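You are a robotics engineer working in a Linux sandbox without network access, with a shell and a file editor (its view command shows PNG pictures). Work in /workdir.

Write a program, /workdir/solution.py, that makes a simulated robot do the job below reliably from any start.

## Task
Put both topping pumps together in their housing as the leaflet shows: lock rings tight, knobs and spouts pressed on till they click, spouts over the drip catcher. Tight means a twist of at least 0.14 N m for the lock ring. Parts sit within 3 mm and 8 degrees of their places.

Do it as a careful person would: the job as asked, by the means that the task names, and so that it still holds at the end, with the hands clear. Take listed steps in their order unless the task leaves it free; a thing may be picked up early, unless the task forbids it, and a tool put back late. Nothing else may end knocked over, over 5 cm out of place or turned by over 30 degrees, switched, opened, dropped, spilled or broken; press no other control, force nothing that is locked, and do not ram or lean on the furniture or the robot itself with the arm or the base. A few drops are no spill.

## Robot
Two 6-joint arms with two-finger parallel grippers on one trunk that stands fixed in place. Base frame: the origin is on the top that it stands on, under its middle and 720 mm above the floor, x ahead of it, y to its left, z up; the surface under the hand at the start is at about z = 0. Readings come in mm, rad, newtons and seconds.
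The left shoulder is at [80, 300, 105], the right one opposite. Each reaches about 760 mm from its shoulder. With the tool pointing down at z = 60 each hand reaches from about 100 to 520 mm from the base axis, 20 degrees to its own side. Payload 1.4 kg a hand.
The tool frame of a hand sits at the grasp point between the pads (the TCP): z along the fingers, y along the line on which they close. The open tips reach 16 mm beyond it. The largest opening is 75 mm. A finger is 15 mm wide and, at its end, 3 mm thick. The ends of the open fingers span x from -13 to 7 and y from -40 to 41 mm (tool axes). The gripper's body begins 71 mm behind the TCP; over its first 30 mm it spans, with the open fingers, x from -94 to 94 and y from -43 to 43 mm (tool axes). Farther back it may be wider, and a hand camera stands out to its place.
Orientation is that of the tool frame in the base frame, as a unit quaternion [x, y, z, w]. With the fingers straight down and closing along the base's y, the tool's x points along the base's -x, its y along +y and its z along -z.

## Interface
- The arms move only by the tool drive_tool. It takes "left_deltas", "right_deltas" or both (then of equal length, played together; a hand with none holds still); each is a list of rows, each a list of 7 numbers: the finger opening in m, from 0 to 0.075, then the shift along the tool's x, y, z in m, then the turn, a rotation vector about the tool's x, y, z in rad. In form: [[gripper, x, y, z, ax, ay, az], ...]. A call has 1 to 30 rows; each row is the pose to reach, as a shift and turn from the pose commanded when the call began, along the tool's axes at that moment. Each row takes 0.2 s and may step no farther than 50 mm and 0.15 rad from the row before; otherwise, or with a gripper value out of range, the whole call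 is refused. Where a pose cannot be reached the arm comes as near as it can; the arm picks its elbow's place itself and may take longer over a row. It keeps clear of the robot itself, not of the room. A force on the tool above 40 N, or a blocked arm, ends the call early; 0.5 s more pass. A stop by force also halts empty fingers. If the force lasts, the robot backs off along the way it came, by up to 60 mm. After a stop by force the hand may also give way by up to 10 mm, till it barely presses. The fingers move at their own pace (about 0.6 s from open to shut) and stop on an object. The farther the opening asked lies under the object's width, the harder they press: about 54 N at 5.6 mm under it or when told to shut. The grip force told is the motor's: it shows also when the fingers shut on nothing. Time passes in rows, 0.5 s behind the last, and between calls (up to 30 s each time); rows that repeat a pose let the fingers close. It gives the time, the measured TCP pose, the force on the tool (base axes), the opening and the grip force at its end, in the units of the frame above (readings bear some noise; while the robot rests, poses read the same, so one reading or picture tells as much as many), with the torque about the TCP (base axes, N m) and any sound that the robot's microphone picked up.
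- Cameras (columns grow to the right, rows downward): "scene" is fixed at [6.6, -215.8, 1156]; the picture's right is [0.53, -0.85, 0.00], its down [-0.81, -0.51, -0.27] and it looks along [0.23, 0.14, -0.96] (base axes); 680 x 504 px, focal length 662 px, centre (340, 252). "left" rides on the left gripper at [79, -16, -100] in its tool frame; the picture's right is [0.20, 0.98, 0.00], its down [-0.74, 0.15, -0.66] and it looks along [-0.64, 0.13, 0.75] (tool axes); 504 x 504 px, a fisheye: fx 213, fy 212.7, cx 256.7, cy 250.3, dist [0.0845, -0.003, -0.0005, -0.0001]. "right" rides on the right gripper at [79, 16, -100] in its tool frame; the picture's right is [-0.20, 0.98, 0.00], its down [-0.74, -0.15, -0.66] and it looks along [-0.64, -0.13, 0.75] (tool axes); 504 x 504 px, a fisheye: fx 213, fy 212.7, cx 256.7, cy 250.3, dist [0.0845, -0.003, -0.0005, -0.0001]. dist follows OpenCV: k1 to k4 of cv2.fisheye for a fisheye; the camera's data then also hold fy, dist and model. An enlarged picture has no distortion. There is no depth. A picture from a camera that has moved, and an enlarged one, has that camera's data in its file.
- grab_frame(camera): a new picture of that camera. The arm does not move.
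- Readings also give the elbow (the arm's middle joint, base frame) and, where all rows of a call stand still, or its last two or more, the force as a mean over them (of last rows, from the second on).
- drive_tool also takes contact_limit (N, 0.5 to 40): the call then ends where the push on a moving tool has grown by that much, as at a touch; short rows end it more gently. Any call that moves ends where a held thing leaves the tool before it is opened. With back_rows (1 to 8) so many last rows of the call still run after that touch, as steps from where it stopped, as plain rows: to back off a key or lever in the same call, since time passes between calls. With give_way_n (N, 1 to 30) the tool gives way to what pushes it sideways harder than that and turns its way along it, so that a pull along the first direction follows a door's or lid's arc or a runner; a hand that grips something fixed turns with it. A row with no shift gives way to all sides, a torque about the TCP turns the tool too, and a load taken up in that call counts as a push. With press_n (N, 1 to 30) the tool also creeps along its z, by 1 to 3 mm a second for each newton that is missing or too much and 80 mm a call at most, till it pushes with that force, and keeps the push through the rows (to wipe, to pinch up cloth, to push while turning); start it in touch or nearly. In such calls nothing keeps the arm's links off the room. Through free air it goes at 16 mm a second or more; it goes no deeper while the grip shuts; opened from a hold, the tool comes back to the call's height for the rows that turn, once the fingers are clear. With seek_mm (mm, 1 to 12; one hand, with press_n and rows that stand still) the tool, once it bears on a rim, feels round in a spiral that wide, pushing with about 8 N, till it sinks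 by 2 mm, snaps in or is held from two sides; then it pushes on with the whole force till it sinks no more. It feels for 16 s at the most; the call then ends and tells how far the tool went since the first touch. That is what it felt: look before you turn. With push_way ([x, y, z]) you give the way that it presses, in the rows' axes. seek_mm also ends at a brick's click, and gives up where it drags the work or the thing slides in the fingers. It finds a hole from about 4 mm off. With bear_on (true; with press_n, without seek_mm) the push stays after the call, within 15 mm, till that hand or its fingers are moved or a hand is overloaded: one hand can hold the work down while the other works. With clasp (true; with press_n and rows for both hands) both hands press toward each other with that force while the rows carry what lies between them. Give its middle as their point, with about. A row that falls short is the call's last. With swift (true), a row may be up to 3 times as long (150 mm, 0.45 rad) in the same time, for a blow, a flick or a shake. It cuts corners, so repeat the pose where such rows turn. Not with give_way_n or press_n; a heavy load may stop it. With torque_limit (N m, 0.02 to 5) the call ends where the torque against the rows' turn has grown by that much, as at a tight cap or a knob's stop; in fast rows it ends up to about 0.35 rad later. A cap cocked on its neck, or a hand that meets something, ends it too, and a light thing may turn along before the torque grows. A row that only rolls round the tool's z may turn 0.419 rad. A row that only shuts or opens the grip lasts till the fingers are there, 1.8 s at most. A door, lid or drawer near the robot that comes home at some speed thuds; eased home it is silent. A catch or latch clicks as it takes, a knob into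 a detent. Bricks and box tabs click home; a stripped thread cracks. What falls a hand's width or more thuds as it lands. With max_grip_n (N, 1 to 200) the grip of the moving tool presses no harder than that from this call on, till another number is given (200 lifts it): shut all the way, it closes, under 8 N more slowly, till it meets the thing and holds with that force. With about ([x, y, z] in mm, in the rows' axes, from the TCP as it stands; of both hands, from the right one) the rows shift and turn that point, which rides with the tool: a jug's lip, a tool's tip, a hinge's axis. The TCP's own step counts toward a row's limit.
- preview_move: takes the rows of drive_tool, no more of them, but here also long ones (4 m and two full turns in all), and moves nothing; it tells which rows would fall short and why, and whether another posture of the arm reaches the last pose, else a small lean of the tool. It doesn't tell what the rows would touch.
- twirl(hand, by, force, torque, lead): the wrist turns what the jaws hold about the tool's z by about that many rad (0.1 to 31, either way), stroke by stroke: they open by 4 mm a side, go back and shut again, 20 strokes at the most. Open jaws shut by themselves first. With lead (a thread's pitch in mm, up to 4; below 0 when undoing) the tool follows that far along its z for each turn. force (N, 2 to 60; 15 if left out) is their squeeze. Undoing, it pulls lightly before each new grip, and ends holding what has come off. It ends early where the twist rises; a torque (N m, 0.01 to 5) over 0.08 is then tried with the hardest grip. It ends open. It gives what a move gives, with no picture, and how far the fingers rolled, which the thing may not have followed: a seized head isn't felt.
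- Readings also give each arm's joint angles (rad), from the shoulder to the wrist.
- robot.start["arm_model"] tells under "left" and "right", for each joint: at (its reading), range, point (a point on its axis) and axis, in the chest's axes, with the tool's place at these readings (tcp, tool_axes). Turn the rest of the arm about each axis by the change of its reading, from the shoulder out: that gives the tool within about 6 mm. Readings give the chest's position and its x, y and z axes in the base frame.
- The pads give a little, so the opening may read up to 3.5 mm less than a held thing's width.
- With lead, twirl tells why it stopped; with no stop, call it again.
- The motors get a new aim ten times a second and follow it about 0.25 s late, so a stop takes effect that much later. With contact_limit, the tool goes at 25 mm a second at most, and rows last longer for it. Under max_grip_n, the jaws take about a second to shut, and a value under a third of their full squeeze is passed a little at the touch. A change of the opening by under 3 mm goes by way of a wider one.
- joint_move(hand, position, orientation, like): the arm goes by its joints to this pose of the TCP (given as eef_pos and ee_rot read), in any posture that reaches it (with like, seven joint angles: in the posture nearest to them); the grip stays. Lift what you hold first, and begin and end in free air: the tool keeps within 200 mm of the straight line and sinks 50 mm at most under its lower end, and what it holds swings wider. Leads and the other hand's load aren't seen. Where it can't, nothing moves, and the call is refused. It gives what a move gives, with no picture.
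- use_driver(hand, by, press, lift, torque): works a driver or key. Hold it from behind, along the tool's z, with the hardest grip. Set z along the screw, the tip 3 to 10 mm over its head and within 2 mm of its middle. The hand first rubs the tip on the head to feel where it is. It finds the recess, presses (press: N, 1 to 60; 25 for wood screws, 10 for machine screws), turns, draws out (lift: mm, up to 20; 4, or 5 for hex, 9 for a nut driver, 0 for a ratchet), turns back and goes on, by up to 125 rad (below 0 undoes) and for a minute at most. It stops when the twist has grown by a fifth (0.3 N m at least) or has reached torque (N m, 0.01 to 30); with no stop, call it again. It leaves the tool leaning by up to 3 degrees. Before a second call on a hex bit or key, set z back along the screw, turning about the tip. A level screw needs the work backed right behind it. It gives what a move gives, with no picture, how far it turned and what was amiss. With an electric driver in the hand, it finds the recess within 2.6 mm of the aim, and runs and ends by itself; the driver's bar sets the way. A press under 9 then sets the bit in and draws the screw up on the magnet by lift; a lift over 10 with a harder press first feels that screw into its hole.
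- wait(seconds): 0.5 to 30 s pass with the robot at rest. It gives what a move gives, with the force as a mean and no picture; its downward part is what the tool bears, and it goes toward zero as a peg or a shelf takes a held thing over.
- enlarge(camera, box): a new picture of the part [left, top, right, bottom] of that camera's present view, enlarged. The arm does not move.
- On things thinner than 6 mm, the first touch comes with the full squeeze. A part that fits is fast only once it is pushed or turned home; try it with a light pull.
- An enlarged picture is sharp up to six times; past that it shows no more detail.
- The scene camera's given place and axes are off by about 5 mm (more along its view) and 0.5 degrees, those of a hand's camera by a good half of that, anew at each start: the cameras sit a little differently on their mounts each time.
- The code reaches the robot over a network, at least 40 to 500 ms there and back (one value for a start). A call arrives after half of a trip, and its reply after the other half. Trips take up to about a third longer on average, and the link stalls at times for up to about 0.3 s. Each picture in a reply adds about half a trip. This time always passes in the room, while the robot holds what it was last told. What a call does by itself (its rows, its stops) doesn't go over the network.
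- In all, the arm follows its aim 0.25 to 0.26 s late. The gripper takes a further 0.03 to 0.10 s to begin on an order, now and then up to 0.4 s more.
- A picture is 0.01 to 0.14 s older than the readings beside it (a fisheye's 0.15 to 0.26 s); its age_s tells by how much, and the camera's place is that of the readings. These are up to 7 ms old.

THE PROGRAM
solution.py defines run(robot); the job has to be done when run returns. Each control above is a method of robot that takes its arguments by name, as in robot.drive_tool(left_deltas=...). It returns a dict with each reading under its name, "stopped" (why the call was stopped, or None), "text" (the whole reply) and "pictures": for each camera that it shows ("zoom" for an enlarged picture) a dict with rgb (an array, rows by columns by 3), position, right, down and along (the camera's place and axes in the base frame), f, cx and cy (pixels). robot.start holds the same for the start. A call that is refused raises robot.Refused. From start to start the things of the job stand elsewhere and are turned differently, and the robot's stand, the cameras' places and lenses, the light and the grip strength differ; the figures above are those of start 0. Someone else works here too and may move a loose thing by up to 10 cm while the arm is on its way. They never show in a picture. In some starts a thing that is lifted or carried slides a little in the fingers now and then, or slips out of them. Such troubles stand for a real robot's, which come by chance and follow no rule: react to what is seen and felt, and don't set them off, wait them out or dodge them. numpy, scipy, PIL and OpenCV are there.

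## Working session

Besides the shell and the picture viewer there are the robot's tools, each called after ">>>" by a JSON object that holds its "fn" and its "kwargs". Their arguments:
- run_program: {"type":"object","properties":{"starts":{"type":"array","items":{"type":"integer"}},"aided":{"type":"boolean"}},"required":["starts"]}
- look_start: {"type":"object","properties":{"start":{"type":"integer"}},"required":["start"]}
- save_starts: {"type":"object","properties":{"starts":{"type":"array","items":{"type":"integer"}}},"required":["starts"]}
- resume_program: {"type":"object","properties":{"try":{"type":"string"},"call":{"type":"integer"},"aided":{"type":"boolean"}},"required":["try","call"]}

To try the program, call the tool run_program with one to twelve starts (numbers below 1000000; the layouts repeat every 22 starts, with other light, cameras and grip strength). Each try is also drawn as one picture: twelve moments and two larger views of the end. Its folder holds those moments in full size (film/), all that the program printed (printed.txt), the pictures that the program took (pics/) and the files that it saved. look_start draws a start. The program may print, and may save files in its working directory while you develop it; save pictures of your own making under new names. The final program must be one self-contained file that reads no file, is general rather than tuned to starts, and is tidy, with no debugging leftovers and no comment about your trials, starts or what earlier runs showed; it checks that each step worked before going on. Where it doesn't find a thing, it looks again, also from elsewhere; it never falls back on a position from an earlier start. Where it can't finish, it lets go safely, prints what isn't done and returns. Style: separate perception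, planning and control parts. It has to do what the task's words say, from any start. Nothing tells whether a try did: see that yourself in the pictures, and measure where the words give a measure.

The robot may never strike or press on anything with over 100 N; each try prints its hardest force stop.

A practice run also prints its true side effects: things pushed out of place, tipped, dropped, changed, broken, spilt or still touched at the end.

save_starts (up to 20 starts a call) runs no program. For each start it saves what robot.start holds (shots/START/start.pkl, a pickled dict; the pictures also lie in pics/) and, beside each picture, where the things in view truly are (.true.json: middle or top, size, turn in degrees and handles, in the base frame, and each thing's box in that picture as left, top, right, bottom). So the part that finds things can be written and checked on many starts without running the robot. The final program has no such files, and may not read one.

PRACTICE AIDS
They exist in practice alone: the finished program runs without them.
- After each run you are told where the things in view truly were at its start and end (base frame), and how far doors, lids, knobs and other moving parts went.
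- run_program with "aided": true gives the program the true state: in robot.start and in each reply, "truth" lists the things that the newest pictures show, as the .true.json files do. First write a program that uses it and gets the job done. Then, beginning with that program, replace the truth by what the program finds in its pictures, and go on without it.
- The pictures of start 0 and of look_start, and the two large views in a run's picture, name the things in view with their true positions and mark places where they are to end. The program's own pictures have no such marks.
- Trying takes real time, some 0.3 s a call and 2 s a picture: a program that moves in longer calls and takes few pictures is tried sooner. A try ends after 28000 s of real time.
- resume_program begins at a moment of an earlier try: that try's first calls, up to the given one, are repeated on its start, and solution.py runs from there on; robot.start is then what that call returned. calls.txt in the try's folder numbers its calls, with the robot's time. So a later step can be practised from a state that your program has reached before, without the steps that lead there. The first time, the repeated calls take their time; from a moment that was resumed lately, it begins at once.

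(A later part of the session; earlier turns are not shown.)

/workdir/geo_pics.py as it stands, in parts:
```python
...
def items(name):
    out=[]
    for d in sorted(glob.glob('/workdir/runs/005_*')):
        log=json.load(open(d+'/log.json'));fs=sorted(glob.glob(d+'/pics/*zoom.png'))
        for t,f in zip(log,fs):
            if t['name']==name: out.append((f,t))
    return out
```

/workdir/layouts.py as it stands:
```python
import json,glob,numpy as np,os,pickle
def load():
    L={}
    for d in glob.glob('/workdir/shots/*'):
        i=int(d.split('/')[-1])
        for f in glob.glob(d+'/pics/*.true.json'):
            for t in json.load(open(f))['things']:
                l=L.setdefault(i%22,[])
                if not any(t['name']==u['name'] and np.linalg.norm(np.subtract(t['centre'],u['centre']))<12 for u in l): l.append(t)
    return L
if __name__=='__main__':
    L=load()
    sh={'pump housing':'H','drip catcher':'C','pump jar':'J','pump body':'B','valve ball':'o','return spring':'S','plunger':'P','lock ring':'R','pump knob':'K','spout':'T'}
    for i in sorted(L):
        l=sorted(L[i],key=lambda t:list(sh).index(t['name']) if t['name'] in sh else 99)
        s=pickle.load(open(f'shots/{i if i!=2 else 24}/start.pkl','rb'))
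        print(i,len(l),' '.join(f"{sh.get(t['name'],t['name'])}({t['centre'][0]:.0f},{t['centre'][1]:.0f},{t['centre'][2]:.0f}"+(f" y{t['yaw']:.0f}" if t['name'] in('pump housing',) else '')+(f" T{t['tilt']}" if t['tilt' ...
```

View /workdir/start0/pics/000_scene.png

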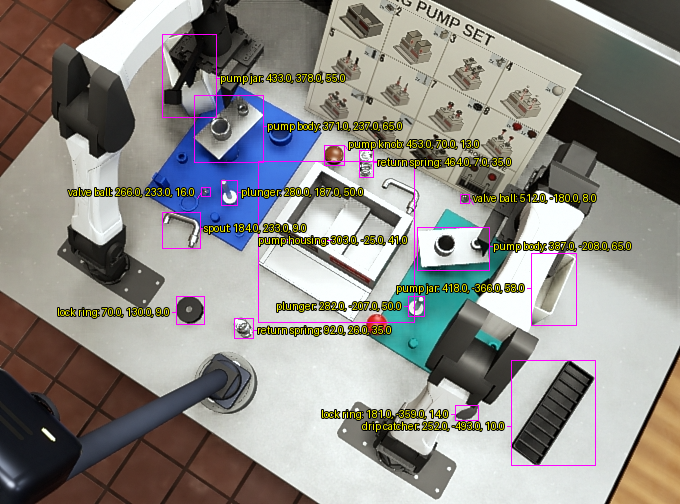

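View /workdir/start0/pics/000_right.png

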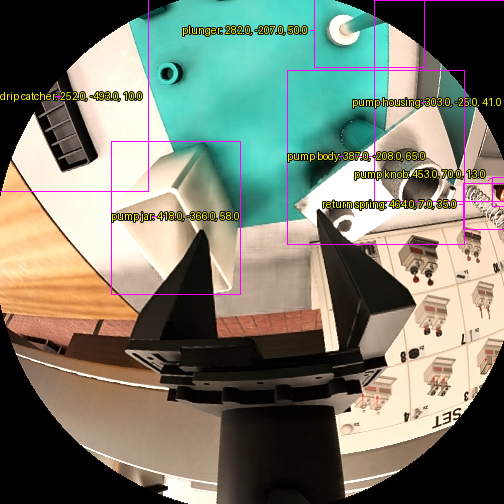

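```bash
cd /workdir; python3 layouts.py | cut -c1-420; python3 -c "
import json;d=json.load(open('shots/0/pics/000_scene.true.json'));print(json.dumps(d)[:1500])"; ls runs; cat kin.py; cat rect.py; cat mont.py; cat ta.log tb.log
```

```text
0 16 H(303,-25,41 y-90) C(252,-493,10) J(433,378,55 T5) J(418,-366,58) B(371,237,65) B(387,-208,65) o(266,233,16) o(512,-180,8) S(464,7,35) S(92,26,35) P(280,187,50) P(282,-207,50) R(70,130,9) R(181,-359,14 T12) K(453,70,13) T(184,233,9 T78) | [398. 296. 126.] [ 399. -298.  126.]
1 17 H(303,-125,41 y-90) C(468,-621,10) J(470,224,58) J(441,-456,58) B(462,37,65) B(408,-324,64 T7) o(132,-314,8) S(88,-77,35) S(355,-540,35) P(242,108,50) P(70,-414,42) R(140,92,9) R(179,-555,9) K(317,206,22 T4) K(42,-168,13) T(302,314,8 T96) T(138,-150,8 T96) | [396. 297. 122.] [ 396. -302.  126.]
2 16 H(303,175,41 y-90) C(385,-253,10) J(380,571,55 T5) J(406,-132,58) B(413,372,65) B(413,-22,65) o(105,484,8) o(245,-173,16) S(503,573,35) S(471,79,11 T90) P(134,363,42) P(147,306,42) R(294,321,17) K(116,588,13) K(211,-6,21) T(311,545,8 T96) | [188. 626. 111.] [ 398. -297.  120.]
3 16 H(253,-175,41 y-90) C(185,-627,10) J(316,143,58) J(363,-472,58) B(363,22,65) B(363,-372,65) o(311,241,8) o(375,-558,8) S(115,-58,35) S(403,-619,35) P(396,-157,42) P(250,-365,50) R(403,-62,13 T11) R(-13,-153,9) K(213,-38,21) T(161,179,11 T98) | [398. 297. 114.] [ 398. -297.  122.]
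4 16 H(325,-212,41 y-94) C(364,-765,10) J(384,79,58) J(583,-566,50) B(413,-28,65) B(413,-422,65) o(66,-161,8) S(350,169,35) S(242,-398,43) P(84,-48,42) P(374,-485,50) R(90,54,9) R(375,-665,9) K(402,176,13) K(475,-342,13) T(200,76,17 T126) | [398. 297. 103.] [ 187. -628.  122.]
5 17 H(305,-206,41 y89) C(391,-673,10) J(420,149,56 T6) J(413,-522,58) B(458,-193,57) B(413,-422,65) o(136,121,8) o(143,-297,8) S(182,171,35) S(393,-332,35) P(127,54,42) P(287,-524,50) R(279,1,17) R(324,-350,15 T15) K(374,-4,21) K(143,-484,13) T(278,176,8 T96) | [396. 297. 114.] [ 398. -297.  121.]
6 16 H(303,-225,41 y-90) C(222,-738,10) J(413,72,58) J(474,-551,58) B(413,-28,65) B(413,-422,65) o(304,-13,16) o(341,-557,16) S(145,-102,35) S(350,-617,35) P(93,-27,42) P(145,-381,42) R(347,189,9) R(259,-459,17) K(454,-178,13) T(221,59,14 T90) | [396. 297. 114.] [ 187. -628.  120.]
7 16 H(287,184,41 y93) C(516,-274,10) J(334,592,50) J(518,-116,55 T5) B(270,355,65) B(387,-27,65) o(524,529,8) o(434,243,8) S(375,491,43) S(247,39,43) P(99,191,42) P(189,-229,42) R(116,470,9) R(349,-150,17) K(230,580,13 T180) T(195,603,8 T96) | [394. 297. 112.] [ 399. -297.  122.]
8 16 H(319,-223,41 y-10) C(322,-735,10) J(497,101,56 T17) J(496,-542,56 T6) B(381,-22,65) B(413,-422,65) o(145,135,8) o(6,-463,8) S(264,184,35) S(105,-88,35) P(514,-73,36 T49) P(69,-638,42) R(330,182,9) R(180,-486,14 T12) K(298,-42,21) T(255,91,16 T96) | [398. 297. 114.] [ 398. -297.  120.]
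9 16 H(303,-225,41 y-90) C(278,-652,10) J(413,72,58) J(413,-522,58) B(346,190,57) B(373,-413,65) o(442,-130,8) o(158,-378,8) S(243,82,43) S(18,-465,35) P(465,204,42) P(485,-619,42) R(384,-12,17) R(59,-125,9) K(532,108,13) T(133,-75,8 T96) | [397. 297. 114.] [ 187. -627.  122.]
10 17 H(322,75,41 y-90) C(324,-409,10) J(450,396,58) J(522,-277,55 T6) B(421,264,65 T4) B(334,-129,65) o(307,473,8) o(189,-80,8) S(305,267,43) S(87,-55,35) P(224,466,42) P(479,-59,42) R(152,426,9) R(145,98,9) K(158,284,13) K(47,-167,13) T(280,379,16 T96) | [396. 297. 127.] [ 398. -297.  123.]
11 16 H(303,-125,41 y-90) C(317,-628,10) J(372,223,58) J(387,-460,58) B(517,261,57) B(542,-435,57) o(65,-99,8) o(144,-25,8) S(453,-122,35) S(384,-286,43) P(287,68,50) P(126,-290,9 T96) R(450,-43,9) R(448,-195,9) K(103,83,13) T(381,73,16 T96) | [399. 297. 123.] [ 398. -297.  120.]
12 17 H(179,-133,41 y-88) C(269,-582,10) J(361,239,57 T8) J(523,-484,54 T10) B(383,76,65) B(394,-328,65) o(556,227,8) o(408,-142,8) S(322,-149,35) S(163,150,11 T90) P(142,215,9 T96) P(441,-478,50) R(120,112,9) R(382,-435,17) K(324,-40,13) K(354,-214,13) T(431,247,13 T98) | [395. 297. 137.] [ 388. -221.  120.]
13 16 H(306,-66,41 y-96) C(140,-557,10) J(446,294,55 T13) J(401,-426,58) B(-17,140,57) B(363,-272,65) o(318,-211,16) S(90,46,35) S(299,-389,43) P(283,155,50) P(132,-65,42) R(343,91,17) R(245,-303,17) K(255,400,13) K(295,-466,13) T(251,307,12 T98) | [398. 297. 124.] [ 305. -297.  128.]
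14 18 H(298,70,41 y171) C(172,-400,10) J(233,494,50) J(531,-242,50) B(413,272,65) B(413,-122,65) o(149,210,8) o(450,148,8) S(447,46,35) S(145,71,35) P(295,304,50) P(455,-3,42) R(489,376,14 T14) R(296,-102,17) K(126,424,13) K(353,-266,21) T(246,336,16 T96) T(145,-108,8 T96) | [397. 297. 132.] [ 397. -297.  121.]
15 16 H(382,55,41 y-89) C(281,-330,10) J(372,464,56 T6) J(451,-229,58) B(254,281,65) B(413,-122,65) o(238,219,16) o(120,227,8) S(270,433,43) S(65,-132,35) P(229,110,42) P(124,-40,42) R(577,410,9) R(273,-204,17) K(452,192,13) T(165,467,9 T85) | [397. 297. 128.] [ 397. -297.  127.]
16 16 H(303,-225,41 y-90) C(400,-673,10) J(497,124,56 T7) J(517,-508,54 T6) B(513,-2,36 T55) B(393,-410,65) o(333,-558,16) S(145,59,35) S(52,-488,35) P(198,175,42) P(242,-629,42) R(314,191,9) R(124,-529,9) K(109,-4,13) K(234,-458,21) T(330,78,16 T96) | [397. 297. 114.] [ 187. -627.  120.]
17 16 H(389,-39,41 y87) C(359,-503,10) J(471,353,56 T6) J(412,-323,58) B(427,173,65) B(413,-222,65) o(314,288,16) S(-12,242,35) S(61,-171,35) P(343,383,42) P(89,-83,42) R(236,0,9) R(296,-202,17) K(373,318,21) K(222,-556,13) T(217,357,13 T90) | [399. 297. 118.] [ 398. -297.  112.]
18 16 H(302,-232,41 y-90) C(386,-720,10) J(465,152,56 T16) J(507,-527,55 T6) B(453,-10,65) B(69,-595,26 T80) o(129,75,8) o(393,-450,16) S(456,-177,35) S(-8,-519,11 T90) P(333,114,50) P(156,-386,42) R(367,25,17) R(455,-234,9) K(438,-123,13) T(273,66,16 T96) | [398. 297. 104.] [ 187. -628.  119.]
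19 16 H(388,-228,41 y7) C(306,-726,10) J(413,72,58) J(386,-577,58) B(384,191,57) B(413,-422,65) o(85,-432,8) S(133,149,35) S(196,-230,35) P(209,-137,42) P(601,-553,42) R(250,197,9) R(33,-461,9) K(136,29,13 T180) K(158,-545,13) T(449,-36,18 T18) | [398. 297. 127.] [ 399. -297.  127.]
20 16 H(303,25,41 y-90) C(247,-415,10) J(435,413,55 T6) J(495,-339,56 T7) B(413,222,65) B(424,-131,65) o(138,113,8) o(569,-244,8) S(209,421,35) S(467,13,35) P(362,315,50) P(23,-144,42) R(311,489,9) R(195,-119,14 T14) K(253,289,21) T(298,161,14 T98) | [398. 297. 114.] [ 398. -297.  121.]
21 16 H(317,169,41 y-89) C(375,-314,10) J(377,537,58 T8) J(452,-149,58) B(413,372,65) B(418,-27,65) o(119,88,8) o(62,180,8) S(451,270,11 T90) S(68,110,35) P(238,567,42) P(344,-113,50) R(129,521,9) R(260,-175,17) K(277,337,21) T(239,401,16 T96) | [396. 297. 110.] [ 398. -297.  119.]
{"time_s": 0.0, "things": [{"name": "pump housing", "centre": [303.0, -25.0, 41.0], "size": [200.0, 198.0, 82.0], "yaw": -90.0, "tilt": 0, "foot_top_z": [0.0, 82.0], "box": [258, 161, 414, 322]}, {"name": "drip catcher", "centre": [252.0, -493.0, 10.0], "size": [180.0, 52.0, 19.0], "yaw": 175.0, "tilt": 0, "foot_top_z": [0.0, 19.0], "box": [511, 360, 595, 465]}, {"name": "pump jar", "centre": [433.0, 378.0, 55.0], "size": [58.0, 110.0, 100.0], "yaw": -41.0, "tilt": 5, "foot_top_z": [0.0, 110.0], "box": [162, 34, 216, 117]}, {"name": "pump body", "centre": [371.0, 237.0, 65.0], "size": [62.0, 114.0, 114.0], "yaw": 81.0, "tilt": 0, "foot_top_z": [8.0, 122.0], "box": [194, 95, 263, 162]}, {"name": "valve ball", "centre": [266.0, 233.0, 16.0], "size": [16.0, 16.0, 16.0], "yaw": 166.0, "tilt": 0, "foot_top_z": [8.0, 24.0], "box": [201, 187, 210, 196]}, {"name": "return spring", "centre": [464.0, 7.0, 35.0], "size": [24.0, 23.0, 70.0], "yaw":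 168.0, "tilt": 0, "foot_top_z": [0.0, 70.0], "box": [359, 150, 373, 177]}, {"name": "plunger", "centre": [280.0, 187.0, 50.0], "size": [25.0, 25.0, 84.0], "yaw": -2.0, "tilt": 0, "foot_top_z": [8.0, 92.0], "box": [221, 180, 237, 205]}, {"name": "pump jar", "centre": [418.0, -366.0, 58.0], "size": [58.0, 110.0, 100.0], "yaw": 95.0, "tilt": 0, "foot_top_z": [8.0, 108.0], "box": [531, 253, 576, 325]}, {"name": "pump body", "centre": [387.0, -208.0, 65.0], "size": [62.0, 114.0, 114.0], "yaw": 36.0, "tilt": 0, "foot_top_z": [8.0, 122.0], "box": [41
003_start9
004_start0
004_start1
004_start3
004_start4
005_start11
005_start12
005_start15
005_start18
005_start19
005_start21
005_start29
005_start30
005_start35
005_start38
005_start6
005_start9
006_start0
006_start12
006_start20
006_start35
007_start12
007_start23
007_start3
007_start9
import numpy as np
from scipy.spatial.transform import Rotation as Rot
SIDE={'left':-1,'right':1}
BASE={'left':np.array([60.,300,105.1]),'right':np.array([60.,-300,105.1])}
D45,D56,OFF=74.0,166.35,44.0
def rot(ax,a):
    a=np.asarray(a,float);c,s=np.cos(a),np.sin(a);R=np.zeros(a.shape+(3,3));i,j=(ax+1)%3,(ax+2)%3
    R[...,ax,ax]=1;R[...,i,i]=c;R[...,j,j]=c;R[...,j,i]=s;R[...,i,j]=-s;return R
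def pose(R=np.eye(3),p=(0,0,0)):
    R=np.asarray(R);p=np.asarray(p,float);T=np.zeros(np.broadcast_shapes(R.shape[:-2],p.shape[:-1])+(4,4));T[...,:3,:3]=R;T[...,:3,3]=p;T[...,3,3]=1;return T
inv=np.linalg.inv
def frames(side,q,P=None):
    q=np.asarray(q,float);d45,d56,off=P if P is not None else (D45,D56,OFF)
    T=pose(rot(2,q[...,0]),BASE[side]);F=[T]
    for ax,p,k in [(1,(20,0,0),1),(1,(0,0,264),2),(1,(-60,0,245),3),(0,(0,0,d45),4),(2,(0,0,0),5)]:
        T=T@pose(rot(ax,q[...,k]),p);F.append(T)
    F.append(T@pose(p=(off,0,d56)));return F
def fk(side,q): return frames(side,q)[-1]
def canon(side,a):
    s=SIDE[side];return np.array([s*a[0],a[1],a[3],a[4],s*(a[5]-np.pi/2),s*a[6]])
def uncanon(side,q):
    s=SIDE[side];return [s*q[0],q[1],0.,q[2],q[3],s*q[4]+np.pi/2,s*q[5]]
def ik(side,T):
    R=T[...,:3,:3];W=T[...,:3,3]-R@np.array([OFF,0,D56])-BASE[side]
    q1=np.arctan2(W[...,1],W[...,0]);L=np.swapaxes(rot(2,q1),-1,-2)@R
    q5=np.arcsin(-L[...,1,2]);p=np.arctan2(L[...,0,2],L[...,2,2])%(2*np.pi);q6=np.arctan2(L[...,1,0],L[...,1,1])
    r=np.hypot(W[...,0],W[...,1])-20-D45*np.sin(p);z=W[...,2]-D45*np.cos(p)
    l2=np.hypot(245,60);c=(r*r+z*z-264**2-l2**2)/(2*264*l2);e=np.arccos(c)
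    q2=np.arctan2(r,z)-np.arctan2(l2*np.sin(e),264+l2*np.cos(e));q3=e+np.arctan2(60,245)
    return np.stack([q1,q2,q3,p-q2-q3,q5,q6],-1)
def readT(r,side): return pose(Rot.from_quat(r[side+'_ee_rot']).as_matrix(),r[side+'_eef_pos'])
def readq(r,side): return canon(side,r[side+'_joint angles'])
import json,numpy as np,cv2
from PIL import Image
def loadcam(f):
    c=json.load(open(f.replace('.png','.json')));c['rgb']=np.array(Image.open(f).convert('RGB'));return c
def rect(c,P,half,n=600,up=(0,0,1),grid=True):
    R=np.array([c['right'],c['down'],c['along']]);d=np.array(P,float)-c['position'];D=np.linalg.norm(d);z=d/D
    x=np.cross(z,up);x/=np.linalg.norm(x);y=np.cross(z,x)
    g=(np.arange(n)+.5-n/2)*2*half/n
    X=(d+g[None,:,None]*x+g[:,None,None]*y)@R.T
    im=cv2.remap(c['rgb'],(c['f']*X[...,0]/X[...,2]+c['cx']-.5).astype('f4'),(c['f']*X[...,1]/X[...,2]+c['cy']-.5).astype('f4'),cv2.INTER_CUBIC)
    return im,np.degrees(np.arcsin(-z@up))
def top(c,x0,x1,y0,y1,z,s):
    R=np.array([c['right'],c['down'],c['along']])
    xs=x1-(np.arange(int((x1-x0)*s))+.5)/s;ys=y1-(np.arange(int((y1-y0)*s))+.5)/s
    P=np.stack(np.broadcast_arrays(xs[:,None],ys[None,:],z),-1);X=(P-c['position'])@R.T
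    return cv2.remap(c['rgb'],(c['f']*X[...,0]/X[...,2]+c['cx']-.5).astype('f4'),(c['f']*X[...,1]/X[...,2]+c['cy']-.5).astype('f4'),cv2.INTER_CUBIC)
import pickle
def pics(run):
    out=[]
    for e in pickle.load(open(f'/workdir/runs/{run}/log.pkl','rb')):
        if e['kind']=='pic':
            c=dict(list(e['r']['pictures'].values())[0]);c['cam']=e['cam'];c['last']=e['last'];c['truth']=e['r'].get('truth');c['box']=e.get('box');out.append(c)
    return out
def gridded(im,x0,x1,y0,y1,s,step=50):
    im=im.copy()
    for x in range(int(np.ceil(x0/step))*step,x1,step):
        v=int((x1-x)*s);cv2.putText(im,str(x),(2,v-2),0,.4,(255,0,255))
        for y in range(int(np.ceil(y0/step))*step,y1,step):
            u=int((y1-y)*s);cv2.drawMarker(im,(u,v),(255,0,255),0,5);cv2.putText(im,str(y),(u,10),0,.4,(255,0,255))
    return im
import sys
from PIL import Image, ImageDraw
def mont(files,out,cols=3,size=None,labels=None):
    ims=[Image.open(f).convert('RGB') if isinstance(f,str) else (f if isinstance(f,Image.Image) else Image.fromarray(f)) for f in files]
    if size: ims=[i.resize(size,Image.LANCZOS) for i in ims]
    w=max(i.width for i in ims);h=max(i.height for i in ims)
    rows=(len(ims)+cols-1)//cols
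    W=Image.new('RGB',(w*cols,h*rows))
    for k,im in enumerate(ims):
        W.paste(im,((k%cols)*w,(k//cols)*h))
        if labels: ImageDraw.Draw(W).text(((k%cols)*w+3,(k//cols)*h+3),str(labels[k]),fill=(255,255,0),stroke_width=1,stroke_fill=(0,0,0))
    W.save(out)
if __name__=='__main__':
    mont(sys.argv[3:],sys.argv[1],int(sys.argv[2]),labels=[s[-22:] for s in sys.argv[3:]])
87s it 473 heat 5.855 err 1.821 scale 0.372 aux 3.925 gn 197.2 w 78
87s it 472 heat 5.790 err 1.827 scale 0.371 aux 3.854 gn 221.0 w 78
```

```bash
cd /workdir; cat kps.py; cat par.json; cat models.py | cut -c1-330; cat ta.log tb.log
```

```text
import numpy as np
def quad(n,x,y0,y1,z,r): return [(n,(s*x,y,z),r) for s in(-1,1) for y in dict.fromkeys((y0,y1))]
def leaf(u,v): return ((u/1024-.5)*420,96.5-193*v/820,265*(1-v/820))
BOARD=quad('board corner',109,-139,139,7.5,6)+[('cup',(-48,91,30),27),('ball seat',(-88,-112,12),10),('spring peg',(-34,-112,24),10),('plunger seat',(26,-112,13),20),('spout seat',(88,-48,20),12),('spout rest',(88,-110,43),14)]
KP=dict(ball=[('ball',(0,0,8),9)],spring=[('spring end',(0,0,1),14),('spring end',(0,0,69),14)],
 plunger=[('rod tip',(0,0,84),7),('piston',(0,0,11.8),17)],ring=[('ring top',(0,0,17.6),28),('ring foot',(0,0,0),28)],
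 brown=[('brown cap',(0,0,26),22),('knob foot',(0,0,0),29)],red=[('red cap',(0,0,26),22),('knob foot',(0,0,0),29)],
 spout=[('stub',(0,0,0),9),('collar',(0,0,17.6),12),('first bend',(0,0,48.3),14),('second bend',(0,-62.1,48.3),14),('nozzle',(0,-62.1,29.2),9)],
 body=[('neck',(0,0,114),19),('socket',(0,-54.3,102),12),('barrel foot',(0,0,0),20)]+quad('lid front',31,-73.1,-73.1,90.5,6)+quad('lid back',31,41,41,90.5,6),
 jar=quad('jar rim',27.3,-53.3,53.3,100,6)+quad('jar foot',27.5,-53.7,53.7,.5,5),catcher=quad('catcher corner',88.3,-24.3,24.3,19,6),
 housing=quad('outer corner',100,-33.7,99,82,6)+quad('inner corner',82.2,-24,88.9,82,6)+quad('tray corner',100,-99,-99,10.7,6)+[('brown label',(-51.9,-34,57.1),20),('red label',(51.9,-34,57.1),20)],
 teal=BOARD,blue=[(n,(-p[0],p[1],p[2]),r) for n,p,r in BOARD],
 leaflet=[('step 1',leaf(21,87),15),('step 4',leaf(1003,87),15),('step 7',leaf(517,326),15),('step 10',leaf(270,568),15),('plan view',leaf(764,561),15)],
 finger=[('fingertip',(0,1.2,16),7)])
CLS=list(dict.fromkeys(n for k in KP.values() for n,p,r in k));K=len(CLS)
{"housing": {"y0": -33.7, "ix": 82.2, "iy0": -24.0, "iy1": 88.9, "fx": 82.2, "fy0": -23.6, "fy1": 88.9, "fz": 10.5, "dx": 21.9, "dz": 35.0, "tz": 6.2, "lz": 10.7, "tx": 92.5, "ty0": -95.5, "ty1": -40.0, "lx0": 11.8, "lx1": 92, "lz0": 42.8, "lz1": 71.4}, "body": {"r": 16.74, "ri": 13.0, "rc": 14.5, "pz": 90.5, "pt": 2.5, "py0": -73.1, "py1": 41, "sy": -54.3, "sr": 9.36, "sh": 102.0, "si": 5.0, "sc": 6.2, "kx": 26.0, "kz": 81.1, "pipez": 41.5, "piper": 4.5}, "jar": {"x": 29, "bx": 28.5, "by": 54.7, "t": 2.2, "r": 3.5}, "catcher": {"y": 26, "h": 19, "t": 2, "r": 3.85, "bx": 89.5, "by": 25.2, "pitch": 18.4, "rz": 17}, "spout": {"sr": 4.55, "sl": 10.6, "cr": 8.5, "cz": 24.6, "r": 6, "h": 48.3, "L": 62.1, "nz": 29.2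, "b1": 11.4, "b2": 10.1}, "plunger": {"R": 12.55, "ph": 11.8, "r": 5, "tr": 3.5, "tz": 82.2}, "ring": {"R": 23.45, "R2": 22.5, "h": 17.6, "hole": 5.9}, "knob": {"sr": 8.9, "sz": 10, "R": 17.95, "z0": 13, "z1": 22.7, "r2": 14.3, "z2": 25.3, "hr": 5.3, "hc": 6.8}, "spring": {"R": 10.75, "w": 1.05, "h": 70}, "ball": {"r": 8}}"""Parametric meshes (mm). A model is a list of (V,F,material)."""
import numpy as np
from kin import rot,pose
def loft(rings,cap0=False,cap1=False):
    rings=np.array(rings,float);m,n=rings.shape[:2];V=rings.reshape(-1,3)
    i,j=np.meshgrid(np.arange(m-1),np.arange(n),indexing='ij');a=(i*n+j).ravel();b=(i*n+(j+1)%n).ravel()
    F=[np.c_[a,b,b+n],np.c_[a,b+n,a+n]];k=np.arange(n)
    if cap0: V=np.vstack([V,rings[0].mean(0)]);F.append(np.c_[(k+1)%n,k,np.full(n,len(V)-1)])
    if cap1: V=np.vstack([V,rings[-1].mean(0)]);F.append(np.c_[k+(m-1)*n,(k+1)%n+(m-1)*n,np.full(n,len(V)-1)])
    return V,np.vstack(F)
def rev(prof,c=(0,0,0),n=32,caps=(True,True)):
    a=np.arange(n)*2*np.pi/n
    return loft([np.c_[r*np.cos(a),r*np.sin(a),np.full(n,z)]+c for r,z in prof],*caps)
def rr(x0,x1,y0,y1,z,r=0,k=3):
    if not r: return [(x1,y1,z),(x0,y1,z),(x0,y0,z),(x1,y0,z)]
    return [(cx+r*np.cos(a),cy+r*np.sin(a),z) for i,(cx,cy) in enumerate([(x1-r,y1-r),(x0+r,y1-r),(x0+r,y0+r),(x1-r,y0+r)]) for a in (i+np.arange(k+1)/k)*np.pi/2]
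def box(x0,x1,y0,y1,z0,z1): return loft([rr(x0,x1,y0,y1,z0),rr(x0,x1,y0,y1,z1)],1,1)
def tube(path,r,n=16,ref=(1,0,0)):
    path=np.array(path,float);d=np.diff(path,axis=0);d/=np.linalg.norm(d,axis=1)[:,None];t=np.vstack([d[0],d[:-1]+d[1:],d[-1]]);t/=np.linalg.norm(t,axis=1)[:,None]
    u=np.cross(t,ref);u/=np.linalg.norm(u,axis=1)[:,None];v=np.cross(t,u);a=np.arange(n)*2*np.pi/n
    return loft(path[:,None]+r*(np.cos(a)[None,:,None]*u[:,None]+np.sin(a)[None,:,None]*v[:,None]),1,1)
def bend(a,b,c,r,k=6):
    a,b,c=map(lambda v:np.array(v,float),(a,b,c));u=(a-b)/np.linalg.norm(a-b);v=(c-b)/np.linalg.norm(c-b);t=np.linspace(0,np.pi/2,k)[:,None]
    return list(b+r*u*(1-np.sin(t))+r*v*(1-np.cos(t)))
def xf(m,T): return (m[0]@T[:3,:3].T+T[:3,3],m[1] if np.linalg.det(T[:3,:3])>0 else m[1][:,::-1])+tuple(m[2:])
PAR=dict(
 housing=dict(w=100,y0=-35,y1=99,h=82,ix=82.5,iy0=-25,iy1=89,fx=79.5,fy0=-22.5,fy1=86.5,fz=4,dx=22,dz=30,tz=3,lz=8,ty=-99,tx=92,ty0=-95.5,ty1=-41,lx0=10,lx1=92,lz0=40,lz1=72),
 jar=dict(x=29,y=55,bx=28,by=54,h=100,t=2,r=4),
 body=dict(r=16.7,ri=13,rc=14.7,h=114,pz=92,pt=3,px=31,py0=-73,py1=41,sy=-54,sr=9.5,sh=103,si=5,sc=6.5,kx=26,kz=83,pipez=44,piper=4.5,ny=0),
 spout=dict(sr=4.5,sl=11,cr=8.5,cz=26,r=6,h=49,L=64.5,nz=29,b1=11,b2=9),
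 plunger=dict(R=12.3,ph=10,r=5,h=84,tr=3.3,tz=81.5),
 ring=dict(R=23.5,R2=22.4,h=18,hole=6),
 knob=dict(sr=9,sz=10,R=18,z0=12.5,z1=22,r2=14,z2=25,h=26,hr=5.3,hc=7),
 spring=dict(R=10.7,w=1.1,h=70),
 ball=dict(r=8),
 catcher=dict(x=90,y=26,h=19,t=2,r=4,bx=89,by=25,pitch=19,rz=18),
 board=dict(x=110,y=140,h=8,cx=-48,cy=91,cr=22,ci=18,ch=30,row=-112,ax=-88,ar=9,ai=5,ah=12,bx=-34,br=8,bh=24,hx=26,hr=18,hi=14,hh=13,sx=88,sy=-48,sr=10,si=5.5,sh=20,ry=-110,rw=12,rd=6,rh=45,nz=41,nw=7.5),
 leaflet=dict(w=210,y0=-96.5,y1=96.5,h=265),
)
import json,os
if os.path.exists('/workdir/par.json'):
    for k,v in json.load(open('/workdir/par.json')).items(): PAR[k].update({a:b for a,b in v.items() if a in PAR[k]})
class NS:
    def __init__(s,d): s.__dict__.update(d)
def build(kind,par=None,fit=False):
    base={'blue':'board','teal':'board','red':'knob','brown':'knob'}.get(kind,kind)
    p=NS(par or PAR.get(base,{}));M=[]
    def add(m,mat): M.append((m[0],m[1],mat))
    if base=='housing':
        add(loft([rr(-p.w,p.w,p.y0,p.y1,0),rr(-p.w,p.w,p.y0,p.y1,p.h),rr(-p.ix,p.ix,p.iy0,p.iy1,p.h),rr(-p.fx,p.fx,p.fy0,p.fy1,p.dz),rr(-p.fx,p.fx,p.fy0,p.fy1,p.fz)],1,1),'steel')
        add(box(-p.dx,p.dx,p.fy0,p.fy1,p.fz,p.dz),'steel')
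        add(loft([rr(-p.w,p.w,p.ty,p.y0,0),rr(-p.w,p.w,p.ty,p.y0,p.lz),rr(-p.tx,p.tx,p.ty0,p.ty1,p.lz),rr(-p.tx+1,p.tx-1,p.ty0+.5,p.ty1-.5,p.tz)],1,1),'steel')
        add(box(p.lx0,p.lx1,p.y0-.3,p.y0,p.lz0,p.lz1),'redlabel');add(box(-p.lx1,-p.lx0,p.y0-.3,p.y0,p.lz0,p.lz1),'brownlabel')
        if not fit:
            add(loft([rr(-p.w-.05,p.w+.05,p.y0-.05,p.y1+.05,z) for z in (p.dz-.15,p.dz+.15)]),'seam')
            add(loft([rr(-p.w-.05,p.w+.05,p.ty-.05,p.y0,z) for z in (p.tz-.3,p.tz+.3)]),'seam')
    if base=='jar':
        add(loft([rr(-p.bx+1,p.bx-1,-p.by+1,p.by-1,0,p.r),rr(-p.bx,p.bx,-p.by,p.by,1.5,p.r),rr(-p.x,p.x,-p.y,p.y,p.h,p.r),rr(-p.x+p.t,p.x-p.t,-p.y+p.t,p.y-p.t,p.h,p.r*.6),rr(-p.bx+p.t,p.bx-p.t,-p.by+p.t,p.by-p.t,3,p.r*.6)],1,1),'white')
    if base=='catcher':
        add(loft([rr(-p.bx,p.bx,-p.by,p.by,0,p.r),rr(-p.x,p.x,-p.y,p.y,p.h,p.r),rr(-p.x+p.t,p.x-p.t,-p.y+p.t,p.y-p.t,p.h,p.r*.6),rr(-p.bx+p.t,p.bx-p.t,-p.by+p.t,p.by-p.t,2,p.r*.6)],1,1),'black')
        for i in range(-4,5): add(box(i*p.pitch-1.2,i*p.pitch+1.2,-p.y+p.t,p.y-p.t,2,p.rz),'black')
    if base=='body':
        add(rev([(p.r-1.5,0),(p.r,1.5),(p.r,p.pz-p.pt)],(0,p.ny,0),caps=(1,0)),'steel')
        add(rev([(p.r+.01,p.pz-.001),(p.r,p.pz),(p.r,p.h-.4),(p.r-.4,p.h),(p.rc,p.h),(p.ri,p.h-2),(p.ri,6)],(0,p.ny,0),caps=(0,1)),'steel')
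        add(rev([(p.sr+.01,p.pz-.001),(p.sr,p.pz),(p.sr,p.sh),(p.sc,p.sh),(p.si,p.sh-1.7),(p.si,p.pz+.05)],(0,p.sy,0),24,(0,1)),'steel')
        a=np.arange(32)*2*np.pi/32;d=np.c_[np.cos(a),np.sin(a)];sq=d/np.abs(d).max(1)[:,None]
        out=np.c_[sq[:,0]*p.px,np.where(sq[:,1]>0,sq[:,1]*p.py1,-sq[:,1]*p.py0)];Z=lambda xy,z:np.c_[xy,np.full(32,z)]
        add(loft([Z(d*15,p.pz-p.pt),Z(out,p.pz-p.pt),Z(out,p.pz),Z(d*15,p.pz)]),'steel')
        g=p.px-p.kx
        for s in(-1,1): add(loft([rr(*sorted([s*(p.kx-3),s*(p.kx-dd)]),p.py0+g+3,p.py1-g-3,z) for dd,z in[(2,p.kz),(0,p.kz+2.5),(0,p.pz-p.pt)]],1,1),'steel')
        for y,s in((p.py0+g,1),(p.py1-g,-1)): add(loft([rr(-p.kx+3,p.kx-3,*sorted([y+s*3,y+s*dd]),z) for dd,z in[(2,p.kz),(0,p.kz+2.5),(0,p.pz-p.pt)]],1,1),'steel')
        A,B,C=(0,-15,p.pipez-2),(0,p.sy,p.pipez),(0,p.sy,p.pz-1);add(tube([A]+bend(A,B,C,9)+[C],p.piper,12),'steel')
        if not fit:
            for z in(3,5.7,8.4,11.1): add(rev([(p.r+.03,p.h-z-.1),(p.r+.03,p.h-z+.1)],caps=(0,0)),'seam')
            add(rev([(p.r+.03,5.9),(p.r+.03,6.1)],caps=(0,0)),'seam')
    if base=='spout':
        add(rev([(p.sr-1.5,0),(p.sr,2),(p.sr,p.sl),(p.cr-.5,p.sl),(p.cr,p.sl+.5),(p.cr,p.cz-1.5),(p.cr-1.5,p.cz),(p.r,p.cz)],n=24),'steel')
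        A,B,C,D=(0,0,p.cz),(0,0,p.h),(0,-p.L,p.h),(0,-p.L,p.nz);add(tube([A]+bend(A,B,C,p.b1)+bend(B,C,D,p.b2)+[D],p.r,20),'steel')
        add(rev([(4,p.nz-.05),(4,p.nz)],(0,-p.L,0),16),'black')
    if base=='plunger':
        add(rev([(p.R-1.2,0),(p.R,1.5),(p.R,p.ph-.4),(p.R-.4,p.ph)]),'white');add(rev([(p.r,p.ph),(p.r,p.tz),(p.tr,p.h)],n=24),'steel')
    if base=='ring':
        a=np.arange(48)*2*np.pi/48;R=np.tile([p.R,(p.R+p.R2)/2-.15,p.R2,(p.R+p.R2)/2-.15],12);C=lambda r,z:np.c_[r*np.cos(a),r*np.sin(a),np.full(48,z)]
        add(loft([C(p.hole,p.h),C(p.hole,13),C(17.5,13),C(17.5,0),C(R,0),C(R,p.h),C(p.hole,p.h)]),'ringblack')
    if base=='knob':
        add(rev([(p.hr,12),(p.hr,2),(p.hc,0),(p.sr,0),(p.sr,p.sz),(p.R,p.z0),(p.R,p.z1),(p.r2,p.z2),(p.r2*.5,p.h-.2),(1,p.h)]),kind)
    if base=='spring':
        t=np.linspace(0,11,11*14+1);z=np.interp(t,[0,1,10,11],[p.w,p.w+1.4,p.h-p.w-1.4,p.h-p.w])
        add(tube(np.c_[p.R*np.cos(2*np.pi*t),p.R*np.sin(2*np.pi*t),z],p.w*1.05,6,(0,0,1)),'wire')
    if base=='ball':
        t=np.linspace(.05,np.pi-.05,14);add(rev(np.c_[p.r*np.sin(t),p.r-p.r*np.cos(t)],n=24),'chrome')
    if base=='board':
        add(loft([rr(-p.x+d,p.x-d,-p.y+d,p.y-d,z,3-d) for d,z in[(1,0),(0,1),(0,p.h-1.2),(1.2,p.h)]],1,1),kind)
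        for x,y,r,i,h in[(p.cx,p.cy,p.cr,p.ci,p.ch),(p.ax,p.row,p.ar,p.ai,p.ah),(p.hx,p.row,p.hr,p.hi,p.hh),(p.sx,p.sy,p.sr,p.si,p.sh)]:
            add(rev([(r+.01,p.h-.001),(r,p.h),(r,h),(i+.6,h),(i,h-.6),(i,p.h+.02)],(x,y,0),24,(0,1)),kind)
        add(rev([(p.br,p.h),(p.br,p.bh-2),(p.br-2,p.bh)],(p.bx,p.row,0),24),kind)
        add(box(p.sx-p.rw,p.sx+p.rw,p.ry-p.rd,p.ry+p.rd,p.h,p.nz),kind)
        for s in(-1,1): add(box(*sorted([p.sx+s*p.rw,p.sx+s*p.nw]),p.ry-p.rd,p.ry+p.rd,p.nz,p.rh),kind)
        if kind=='blue': M=[xf(m,np.diag([-1.,1,1,1])) for m in M]
    if base=='leaflet':
        add(loft([[(x,p.y0,0),(x,p.y1,0),(x,p.y1,p.h)] for x in(-p.w,p.w)],1,1),'leaflet')
    if base=='finger':   # the +y finger, inner face at y=0
        S=[(-60,-94,7.5,1.8,24),(-51,-94,7.3,1.6,21),(-48,-78,7.2,1.5,20),(-41,-60,7.1,1.3,17.5),(-32,-48,7,1,14.3),(-20,-37,6.8,.6,10),(-8,-26.5,6.6,.2,6),(14.5,-6.5,6.2,0,2.9),(16,-4.5,5,0,2.2)]
        add(loft([rr(x0,x1,y0,y1,z) for z,x0,x1,y0,y1 in S],1,1),'robot')
        add(box(-94,7.5,0,25,-64,-60),'robot')
    if base=='palm':
        add(box(-94,6,-42,42,-76,-71),'robot');add(box(-86,-2,-43,43,-85,-76),'robot')
        for y in(-33,-11,11,33): add(loft([rr(-92,4,y-5,y+5,z,4) for z in(-84,-76)],1,1),'robot')
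        add(rev([(28.5,-195),(28.5,-85)],(-44,0,0)),'robot');add(box(-95,-70,-12,12,-110,-85),'robot')
    return M
87s it 473 heat 5.855 err 1.821 scale 0.372 aux 3.925 gn 197.2 w 78
175s it 927 heat 4.502 err 1.686 scale 0.307 aux 3.184 gn 221.1 w 84
87s it 472 heat 5.790 err 1.827 scale 0.371 aux 3.854 gn 221.0 w 78
175s it 917 heat 4.421 err 1.683 scale 0.303 aux 3.073 gn 222.0 w 82
```

```bash
cd /workdir; cat layouts.py | cut -c1-250; cat solution.py | cut -c1-250; python3 - <<'E'
import pickle
L=pickle.load(open('runs/006_start0/log.pkl','rb'))
e=[e for e in L if e['kind']=='move'][2]
print(e['r']['text']);print(e['r'].keys())
e=[e for e in L if e['kind']=='pic' and e.get('box')][0]
print(e['box'],{k:(v if k!='rgb' else v.shape) for k,v in e['r']['pictures']['zoom'].items()});print(e['r'].keys())
e=[e for e in L if e['kind']=='pic' and e.get('box') and e['cam']!='scene'][0]
print(e['box'],{k:(v if k!='rgb' else v.shape) for k,v in e['r']['pictures']['zoom'].items()})
print([(e['cam'][0],bool(e.get('box'))) if e['kind']=='pic' else e['kind'][0] for e in L].__len__(), sum(e['kind']=='move' for e in L))
E
```

```text
import json,glob,numpy as np,os,pickle
def load():
    L={}
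    for d in glob.glob('/workdir/shots/*'):
        i=int(d.split('/')[-1])
        for f in glob.glob(d+'/pics/*.true.json'):
            for t in json.load(open(f))['things']:
                l=L.setdefault(i%22,[])
                if not any(t['name']==u['name'] and np.linalg.norm(np.subtract(t['centre'],u['centre']))<12 for u in l): l.append(t)
    return L
if __name__=='__main__':
    L=load()
    sh={'pump housing':'H','drip catcher':'C','pump jar':'J','pump body':'B','valve ball':'o','return spring':'S','plunger':'P','lock ring':'R','pump knob':'K','spout':'T'}
    for i in sorted(L):
        l=sorted(L[i],key=lambda t:list(sh).index(t['name']) if t['name'] in sh else 99)
        s=pickle.load(open(f'shots/{i if i!=2 else 24}/start.pkl','rb'))
        print(i,len(l),' '.join(f"{sh.get(t['name'],t['name'])}({t['centre'][0]:.0f},{t['centre'][1]:.0f},{t['centre'][2]:.0f}"+(f" y{t['yaw']:.0f}" if t['name'] in('pump housing',) else '')+(f" T{t['tilt']}" if t['tilt'] and t['name']!='valve ball' 
import sys; sys.path.insert(0,'/workdir')
from dev import *
def run(robot):
    b=Bot(robot)
    try:
        def Q(a,q): 
            s=SIDE[a];return np.array([s*q[0],q[1],q[2],q[3],s*q[4],s*q[5]])
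        b.move({a:np.r_[b.q[a][0],0.1,1.1,1.45,0,b.q[a][5]] for a in SIDE})
        b.move({a:Q(a,[-1.5,0,1.0,1.45,0,0]) for a in SIDE})
        b.grab('scene')
        for u in range(0,511,170):
            for v in range(0,379,126): b.zoom('scene',[u,v,u+170,v+126])
        cam=robot.start['pictures']['scene']['position'];a='left' if cam[1]>0 else 'right'
        for k,(q,w) in enumerate([([0,0,1.3,1.45,0,0],75),([0,0,1.3,1.45,0,1.57],75),([0,0,1.3,1.45,0,-1.57],75),([0,0,1.3,1.45,0,-1.57],0),([0,-.7,2.2,0,0,0],0),([0,-.7,2.2,0,0,.8],30),([0,-.7,2.2,0,0,-.8],75),([0,-.7,2.2,0,0,1.6],75),([0,-.7,2.2,0,
            b.w[a]=w;b.move({a:Q(a,q)},hold=3);b.scene_zoom((fk(a,b.q[a])@[0,0,-60,1])[:3],230);b.scene_zoom((fk(a,b.q[a])@[0,0,-160,1])[:3],400)
            if k in(0,3,5):
                for c in SIDE: b.grab(c);b.zoom(c,[160,160,350,350])
    finally: b.save()
time_s: 6.4
left_eef_pos: [361.0, 300.1, 278.4]
left_ee_rot: [0.003, 0.972, -0.001, 0.235]
left_ft_force: [2.2, -0.2, 2.4]
left_ft_torque: [0.0, 0.03, -0.02]
left_width: 75.1
left_grasp_force: 0.1
left_joint angles: [-0.002, 0.01, 0.0, 1.196, 1.461, 1.567, -0.005]
left_elbow: [82.6, 299.7, 368.6]
right_eef_pos: [360.5, -299.0, 278.7]
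right_ee_rot: [-0.001, 0.972, -0.001, 0.237]
right_ft_force: [1.8, -0.8, 2.7]
right_ft_torque: [0.04, 0.02, 0.04]
right_width: 74.9
right_grasp_force: 0.0
right_joint angles: [0.003, 0.003, 0.0, 1.204, 1.454, 1.573, 0.002]
right_elbow: [79.3, -301.5, 369.2]
left joints allow a turn about the tool's z of: [2.094, -2.094]
right joints allow a turn about the tool's z of: [2.094, -2.094]
chest position: [0.2, -0.0, 105.1]
chest axes: [[1.0, 0.0, 0.0], [0.0, 1.0, 0.0], [0.0, 0.0, 1.0]]
dict_keys(['stopped', 'text', 'time_s', 'left_eef_pos', 'left_ee_rot', 'left_ft_force', 'left_ft_torque', 'left_width', 'left_grasp_force', 'left_joint angles', 'left_elbow', 'right_eef_pos', 'right_ee_rot', 'right_ft_force', 'right_ft_torque', 'right_width', 'right_grasp_force', 'right_joint angles', 'right_elbow', "left joints allow a turn about the tool's z of", "right joints allow a turn about the tool's z of", 'chest position', 'chest axes', 'truth', 'pictures'])
[110, 30, 394, 260] {'position': array([252.9, 163.1, 284.4]), 'right': array([-0.6141,  0.6576, -0.4364]), 'down': array([0.118 , 0.6233, 0.7731]), 'along': array([ 0.7803,  0.4232, -0.4603]), 'f': 157.0, 'cx': 336.5, 'cy': 336.5, 'age_s': 0.243, 'rgb': (504, 504, 3)}
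dict_keys(['stopped', 'text', '0.74 times; it has an f, cx and cy of its own', 'truth', 'pictures'])
[110, 30, 394, 260] {'position': array([252.9, 163.1, 284.4]), 'right': array([-0.6141,  0.6576, -0.4364]), 'down': array([0.118 , 0.6233, 0.7731]), 'along': array([ 0.7803,  0.4232, -0.4603]), 'f': 157.0, 'cx': 336.5, 'cy': 336.5, 'age_s': 0.243, 'rgb': (504, 504, 3)}
141 42
```

```bash
cd /workdir; python3 - <<'E'
import pickle,numpy as np
L=pickle.load(open('runs/006_start0/log.pkl','rb'))
s=''
for e in L:
    if e['kind']=='pic': s+=' '+(e['cam'][0].upper() if e.get('box') else e['cam'][0])
    else: s+='\n'+e['kind'][0]+str(e['q']['right'].round(1))
print(s.replace('\n',' | '))
E
grep -n "mm/px\|mmpx\|def sample\|scale" synth.py | cut -c1-260 | head -12
```

```text
 | s[ 0.   0.5  1.3  1.4 -0.   0. ] | m[0.  0.1 1.1 1.4 0.  0. ] | m[0.  0.  1.2 1.4 0.  0. ] | a[0.  0.  1.2 1.4 0.  0. ] | a[0.  0.  1.2 1.4 0.  0. ] | m[0.  0.  1.2 1.5 0.  0. ] | m[0.  0.  1.2 1.5 0.  0. ] | m[0.  0.  1.2 1.5 0.  0. ] | m[0.  0.  1.2 1.5 0.  0. ] | m[0.  0.  1.2 1.5 0.  0. ] | m[0.  0.  1.2 1.5 0.  0. ] | m[0.  0.  1.2 1.5 0.  0. ] | m[0.  0.  1.2 1.5 0.  0. ] | m[0.  0.  1.2 1.5 0.  0. ] | m[0.  0.  1.2 1.5 0.  0. ] | m[0.  0.  1.2 1.5 0.  0. ] | m[0.  0.  1.2 1.5 0.  0. ] | m[0.  0.  1.2 1.5 0.  0. ] | m[0.  0.  1.2 1.5 0.  0. ] | m[0.  0.  1.2 1.5 0.  0. ] | m[0.  0.  1.2 1.4 0.  0. ] | m[-0.  -0.   1.2  1.4 -0.  -0. ] | m[-0.  -0.   1.2  1.4 -0.  -0. ] | m[-0.  -0.   1.2  1.4 -0.  -0. ] | m[-0.  -0.   1.2  1.4 -0.  -0. ] | m[-0.  -0.   1.2  1.4 -0.  -0. ] | m[-0.  -0.   1.2  1.4 -0.  -0. ] | m[-0.  -0.   1.2  1.4 -0.  -0. ] | m[-0.  -0.   1.2  1.4 -0.  -0. ] | m[0.  0.  1.2 1.5 0.  0. ] | m[0.  0.  1.2 1.5 0.  0. ] | w[0.  0.  1.2 1.5 0.  0. ] | m[-0.4 -0.4  1.7  1.4  0.4 -0.1] l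 L S r R S s | m[ 0.8 -0.2  1.7  1.2  0.3  0.4] l L r R S s | m[-0.4 -0.   1.3  1.4 -0.2 -1.5] l L S r R S s | m[-0.4  0.4  1.   1.4  0.  -0.6] l L S r R S s | m[-0.5 -0.   1.2  1.2 -0.1  0.6] l L S r R S s | m[ 0.3 -0.   1.2  1.3 -0.2  0. ] l L S r R S s | m[-0.1 -0.1  1.6  0.9  0.2  0.1] l L S r R S s | m[-0.1 -0.2  1.5  1.4  0.3 -0.7] l L S r R S s | m[-0.6 -0.3  1.6  1.3 -0.3  1. ] l L S r R S s | m[ 0.1 -0.4  1.8  1.4 -0.  -1.4] l L S r R S s | m[-0.3  0.   1.5  1.2 -0.3  0.3] l L r R S s | m[ 0.2 -0.1  1.7  0.8 -0.   1.1] l L r R S s | m[-0.3 -0.2  1.6  1.4 -0.3  0.2] l L S r R S s | m[-0.5 -0.   1.2  1.3  0.2 -0.3] l L S r R S s
```

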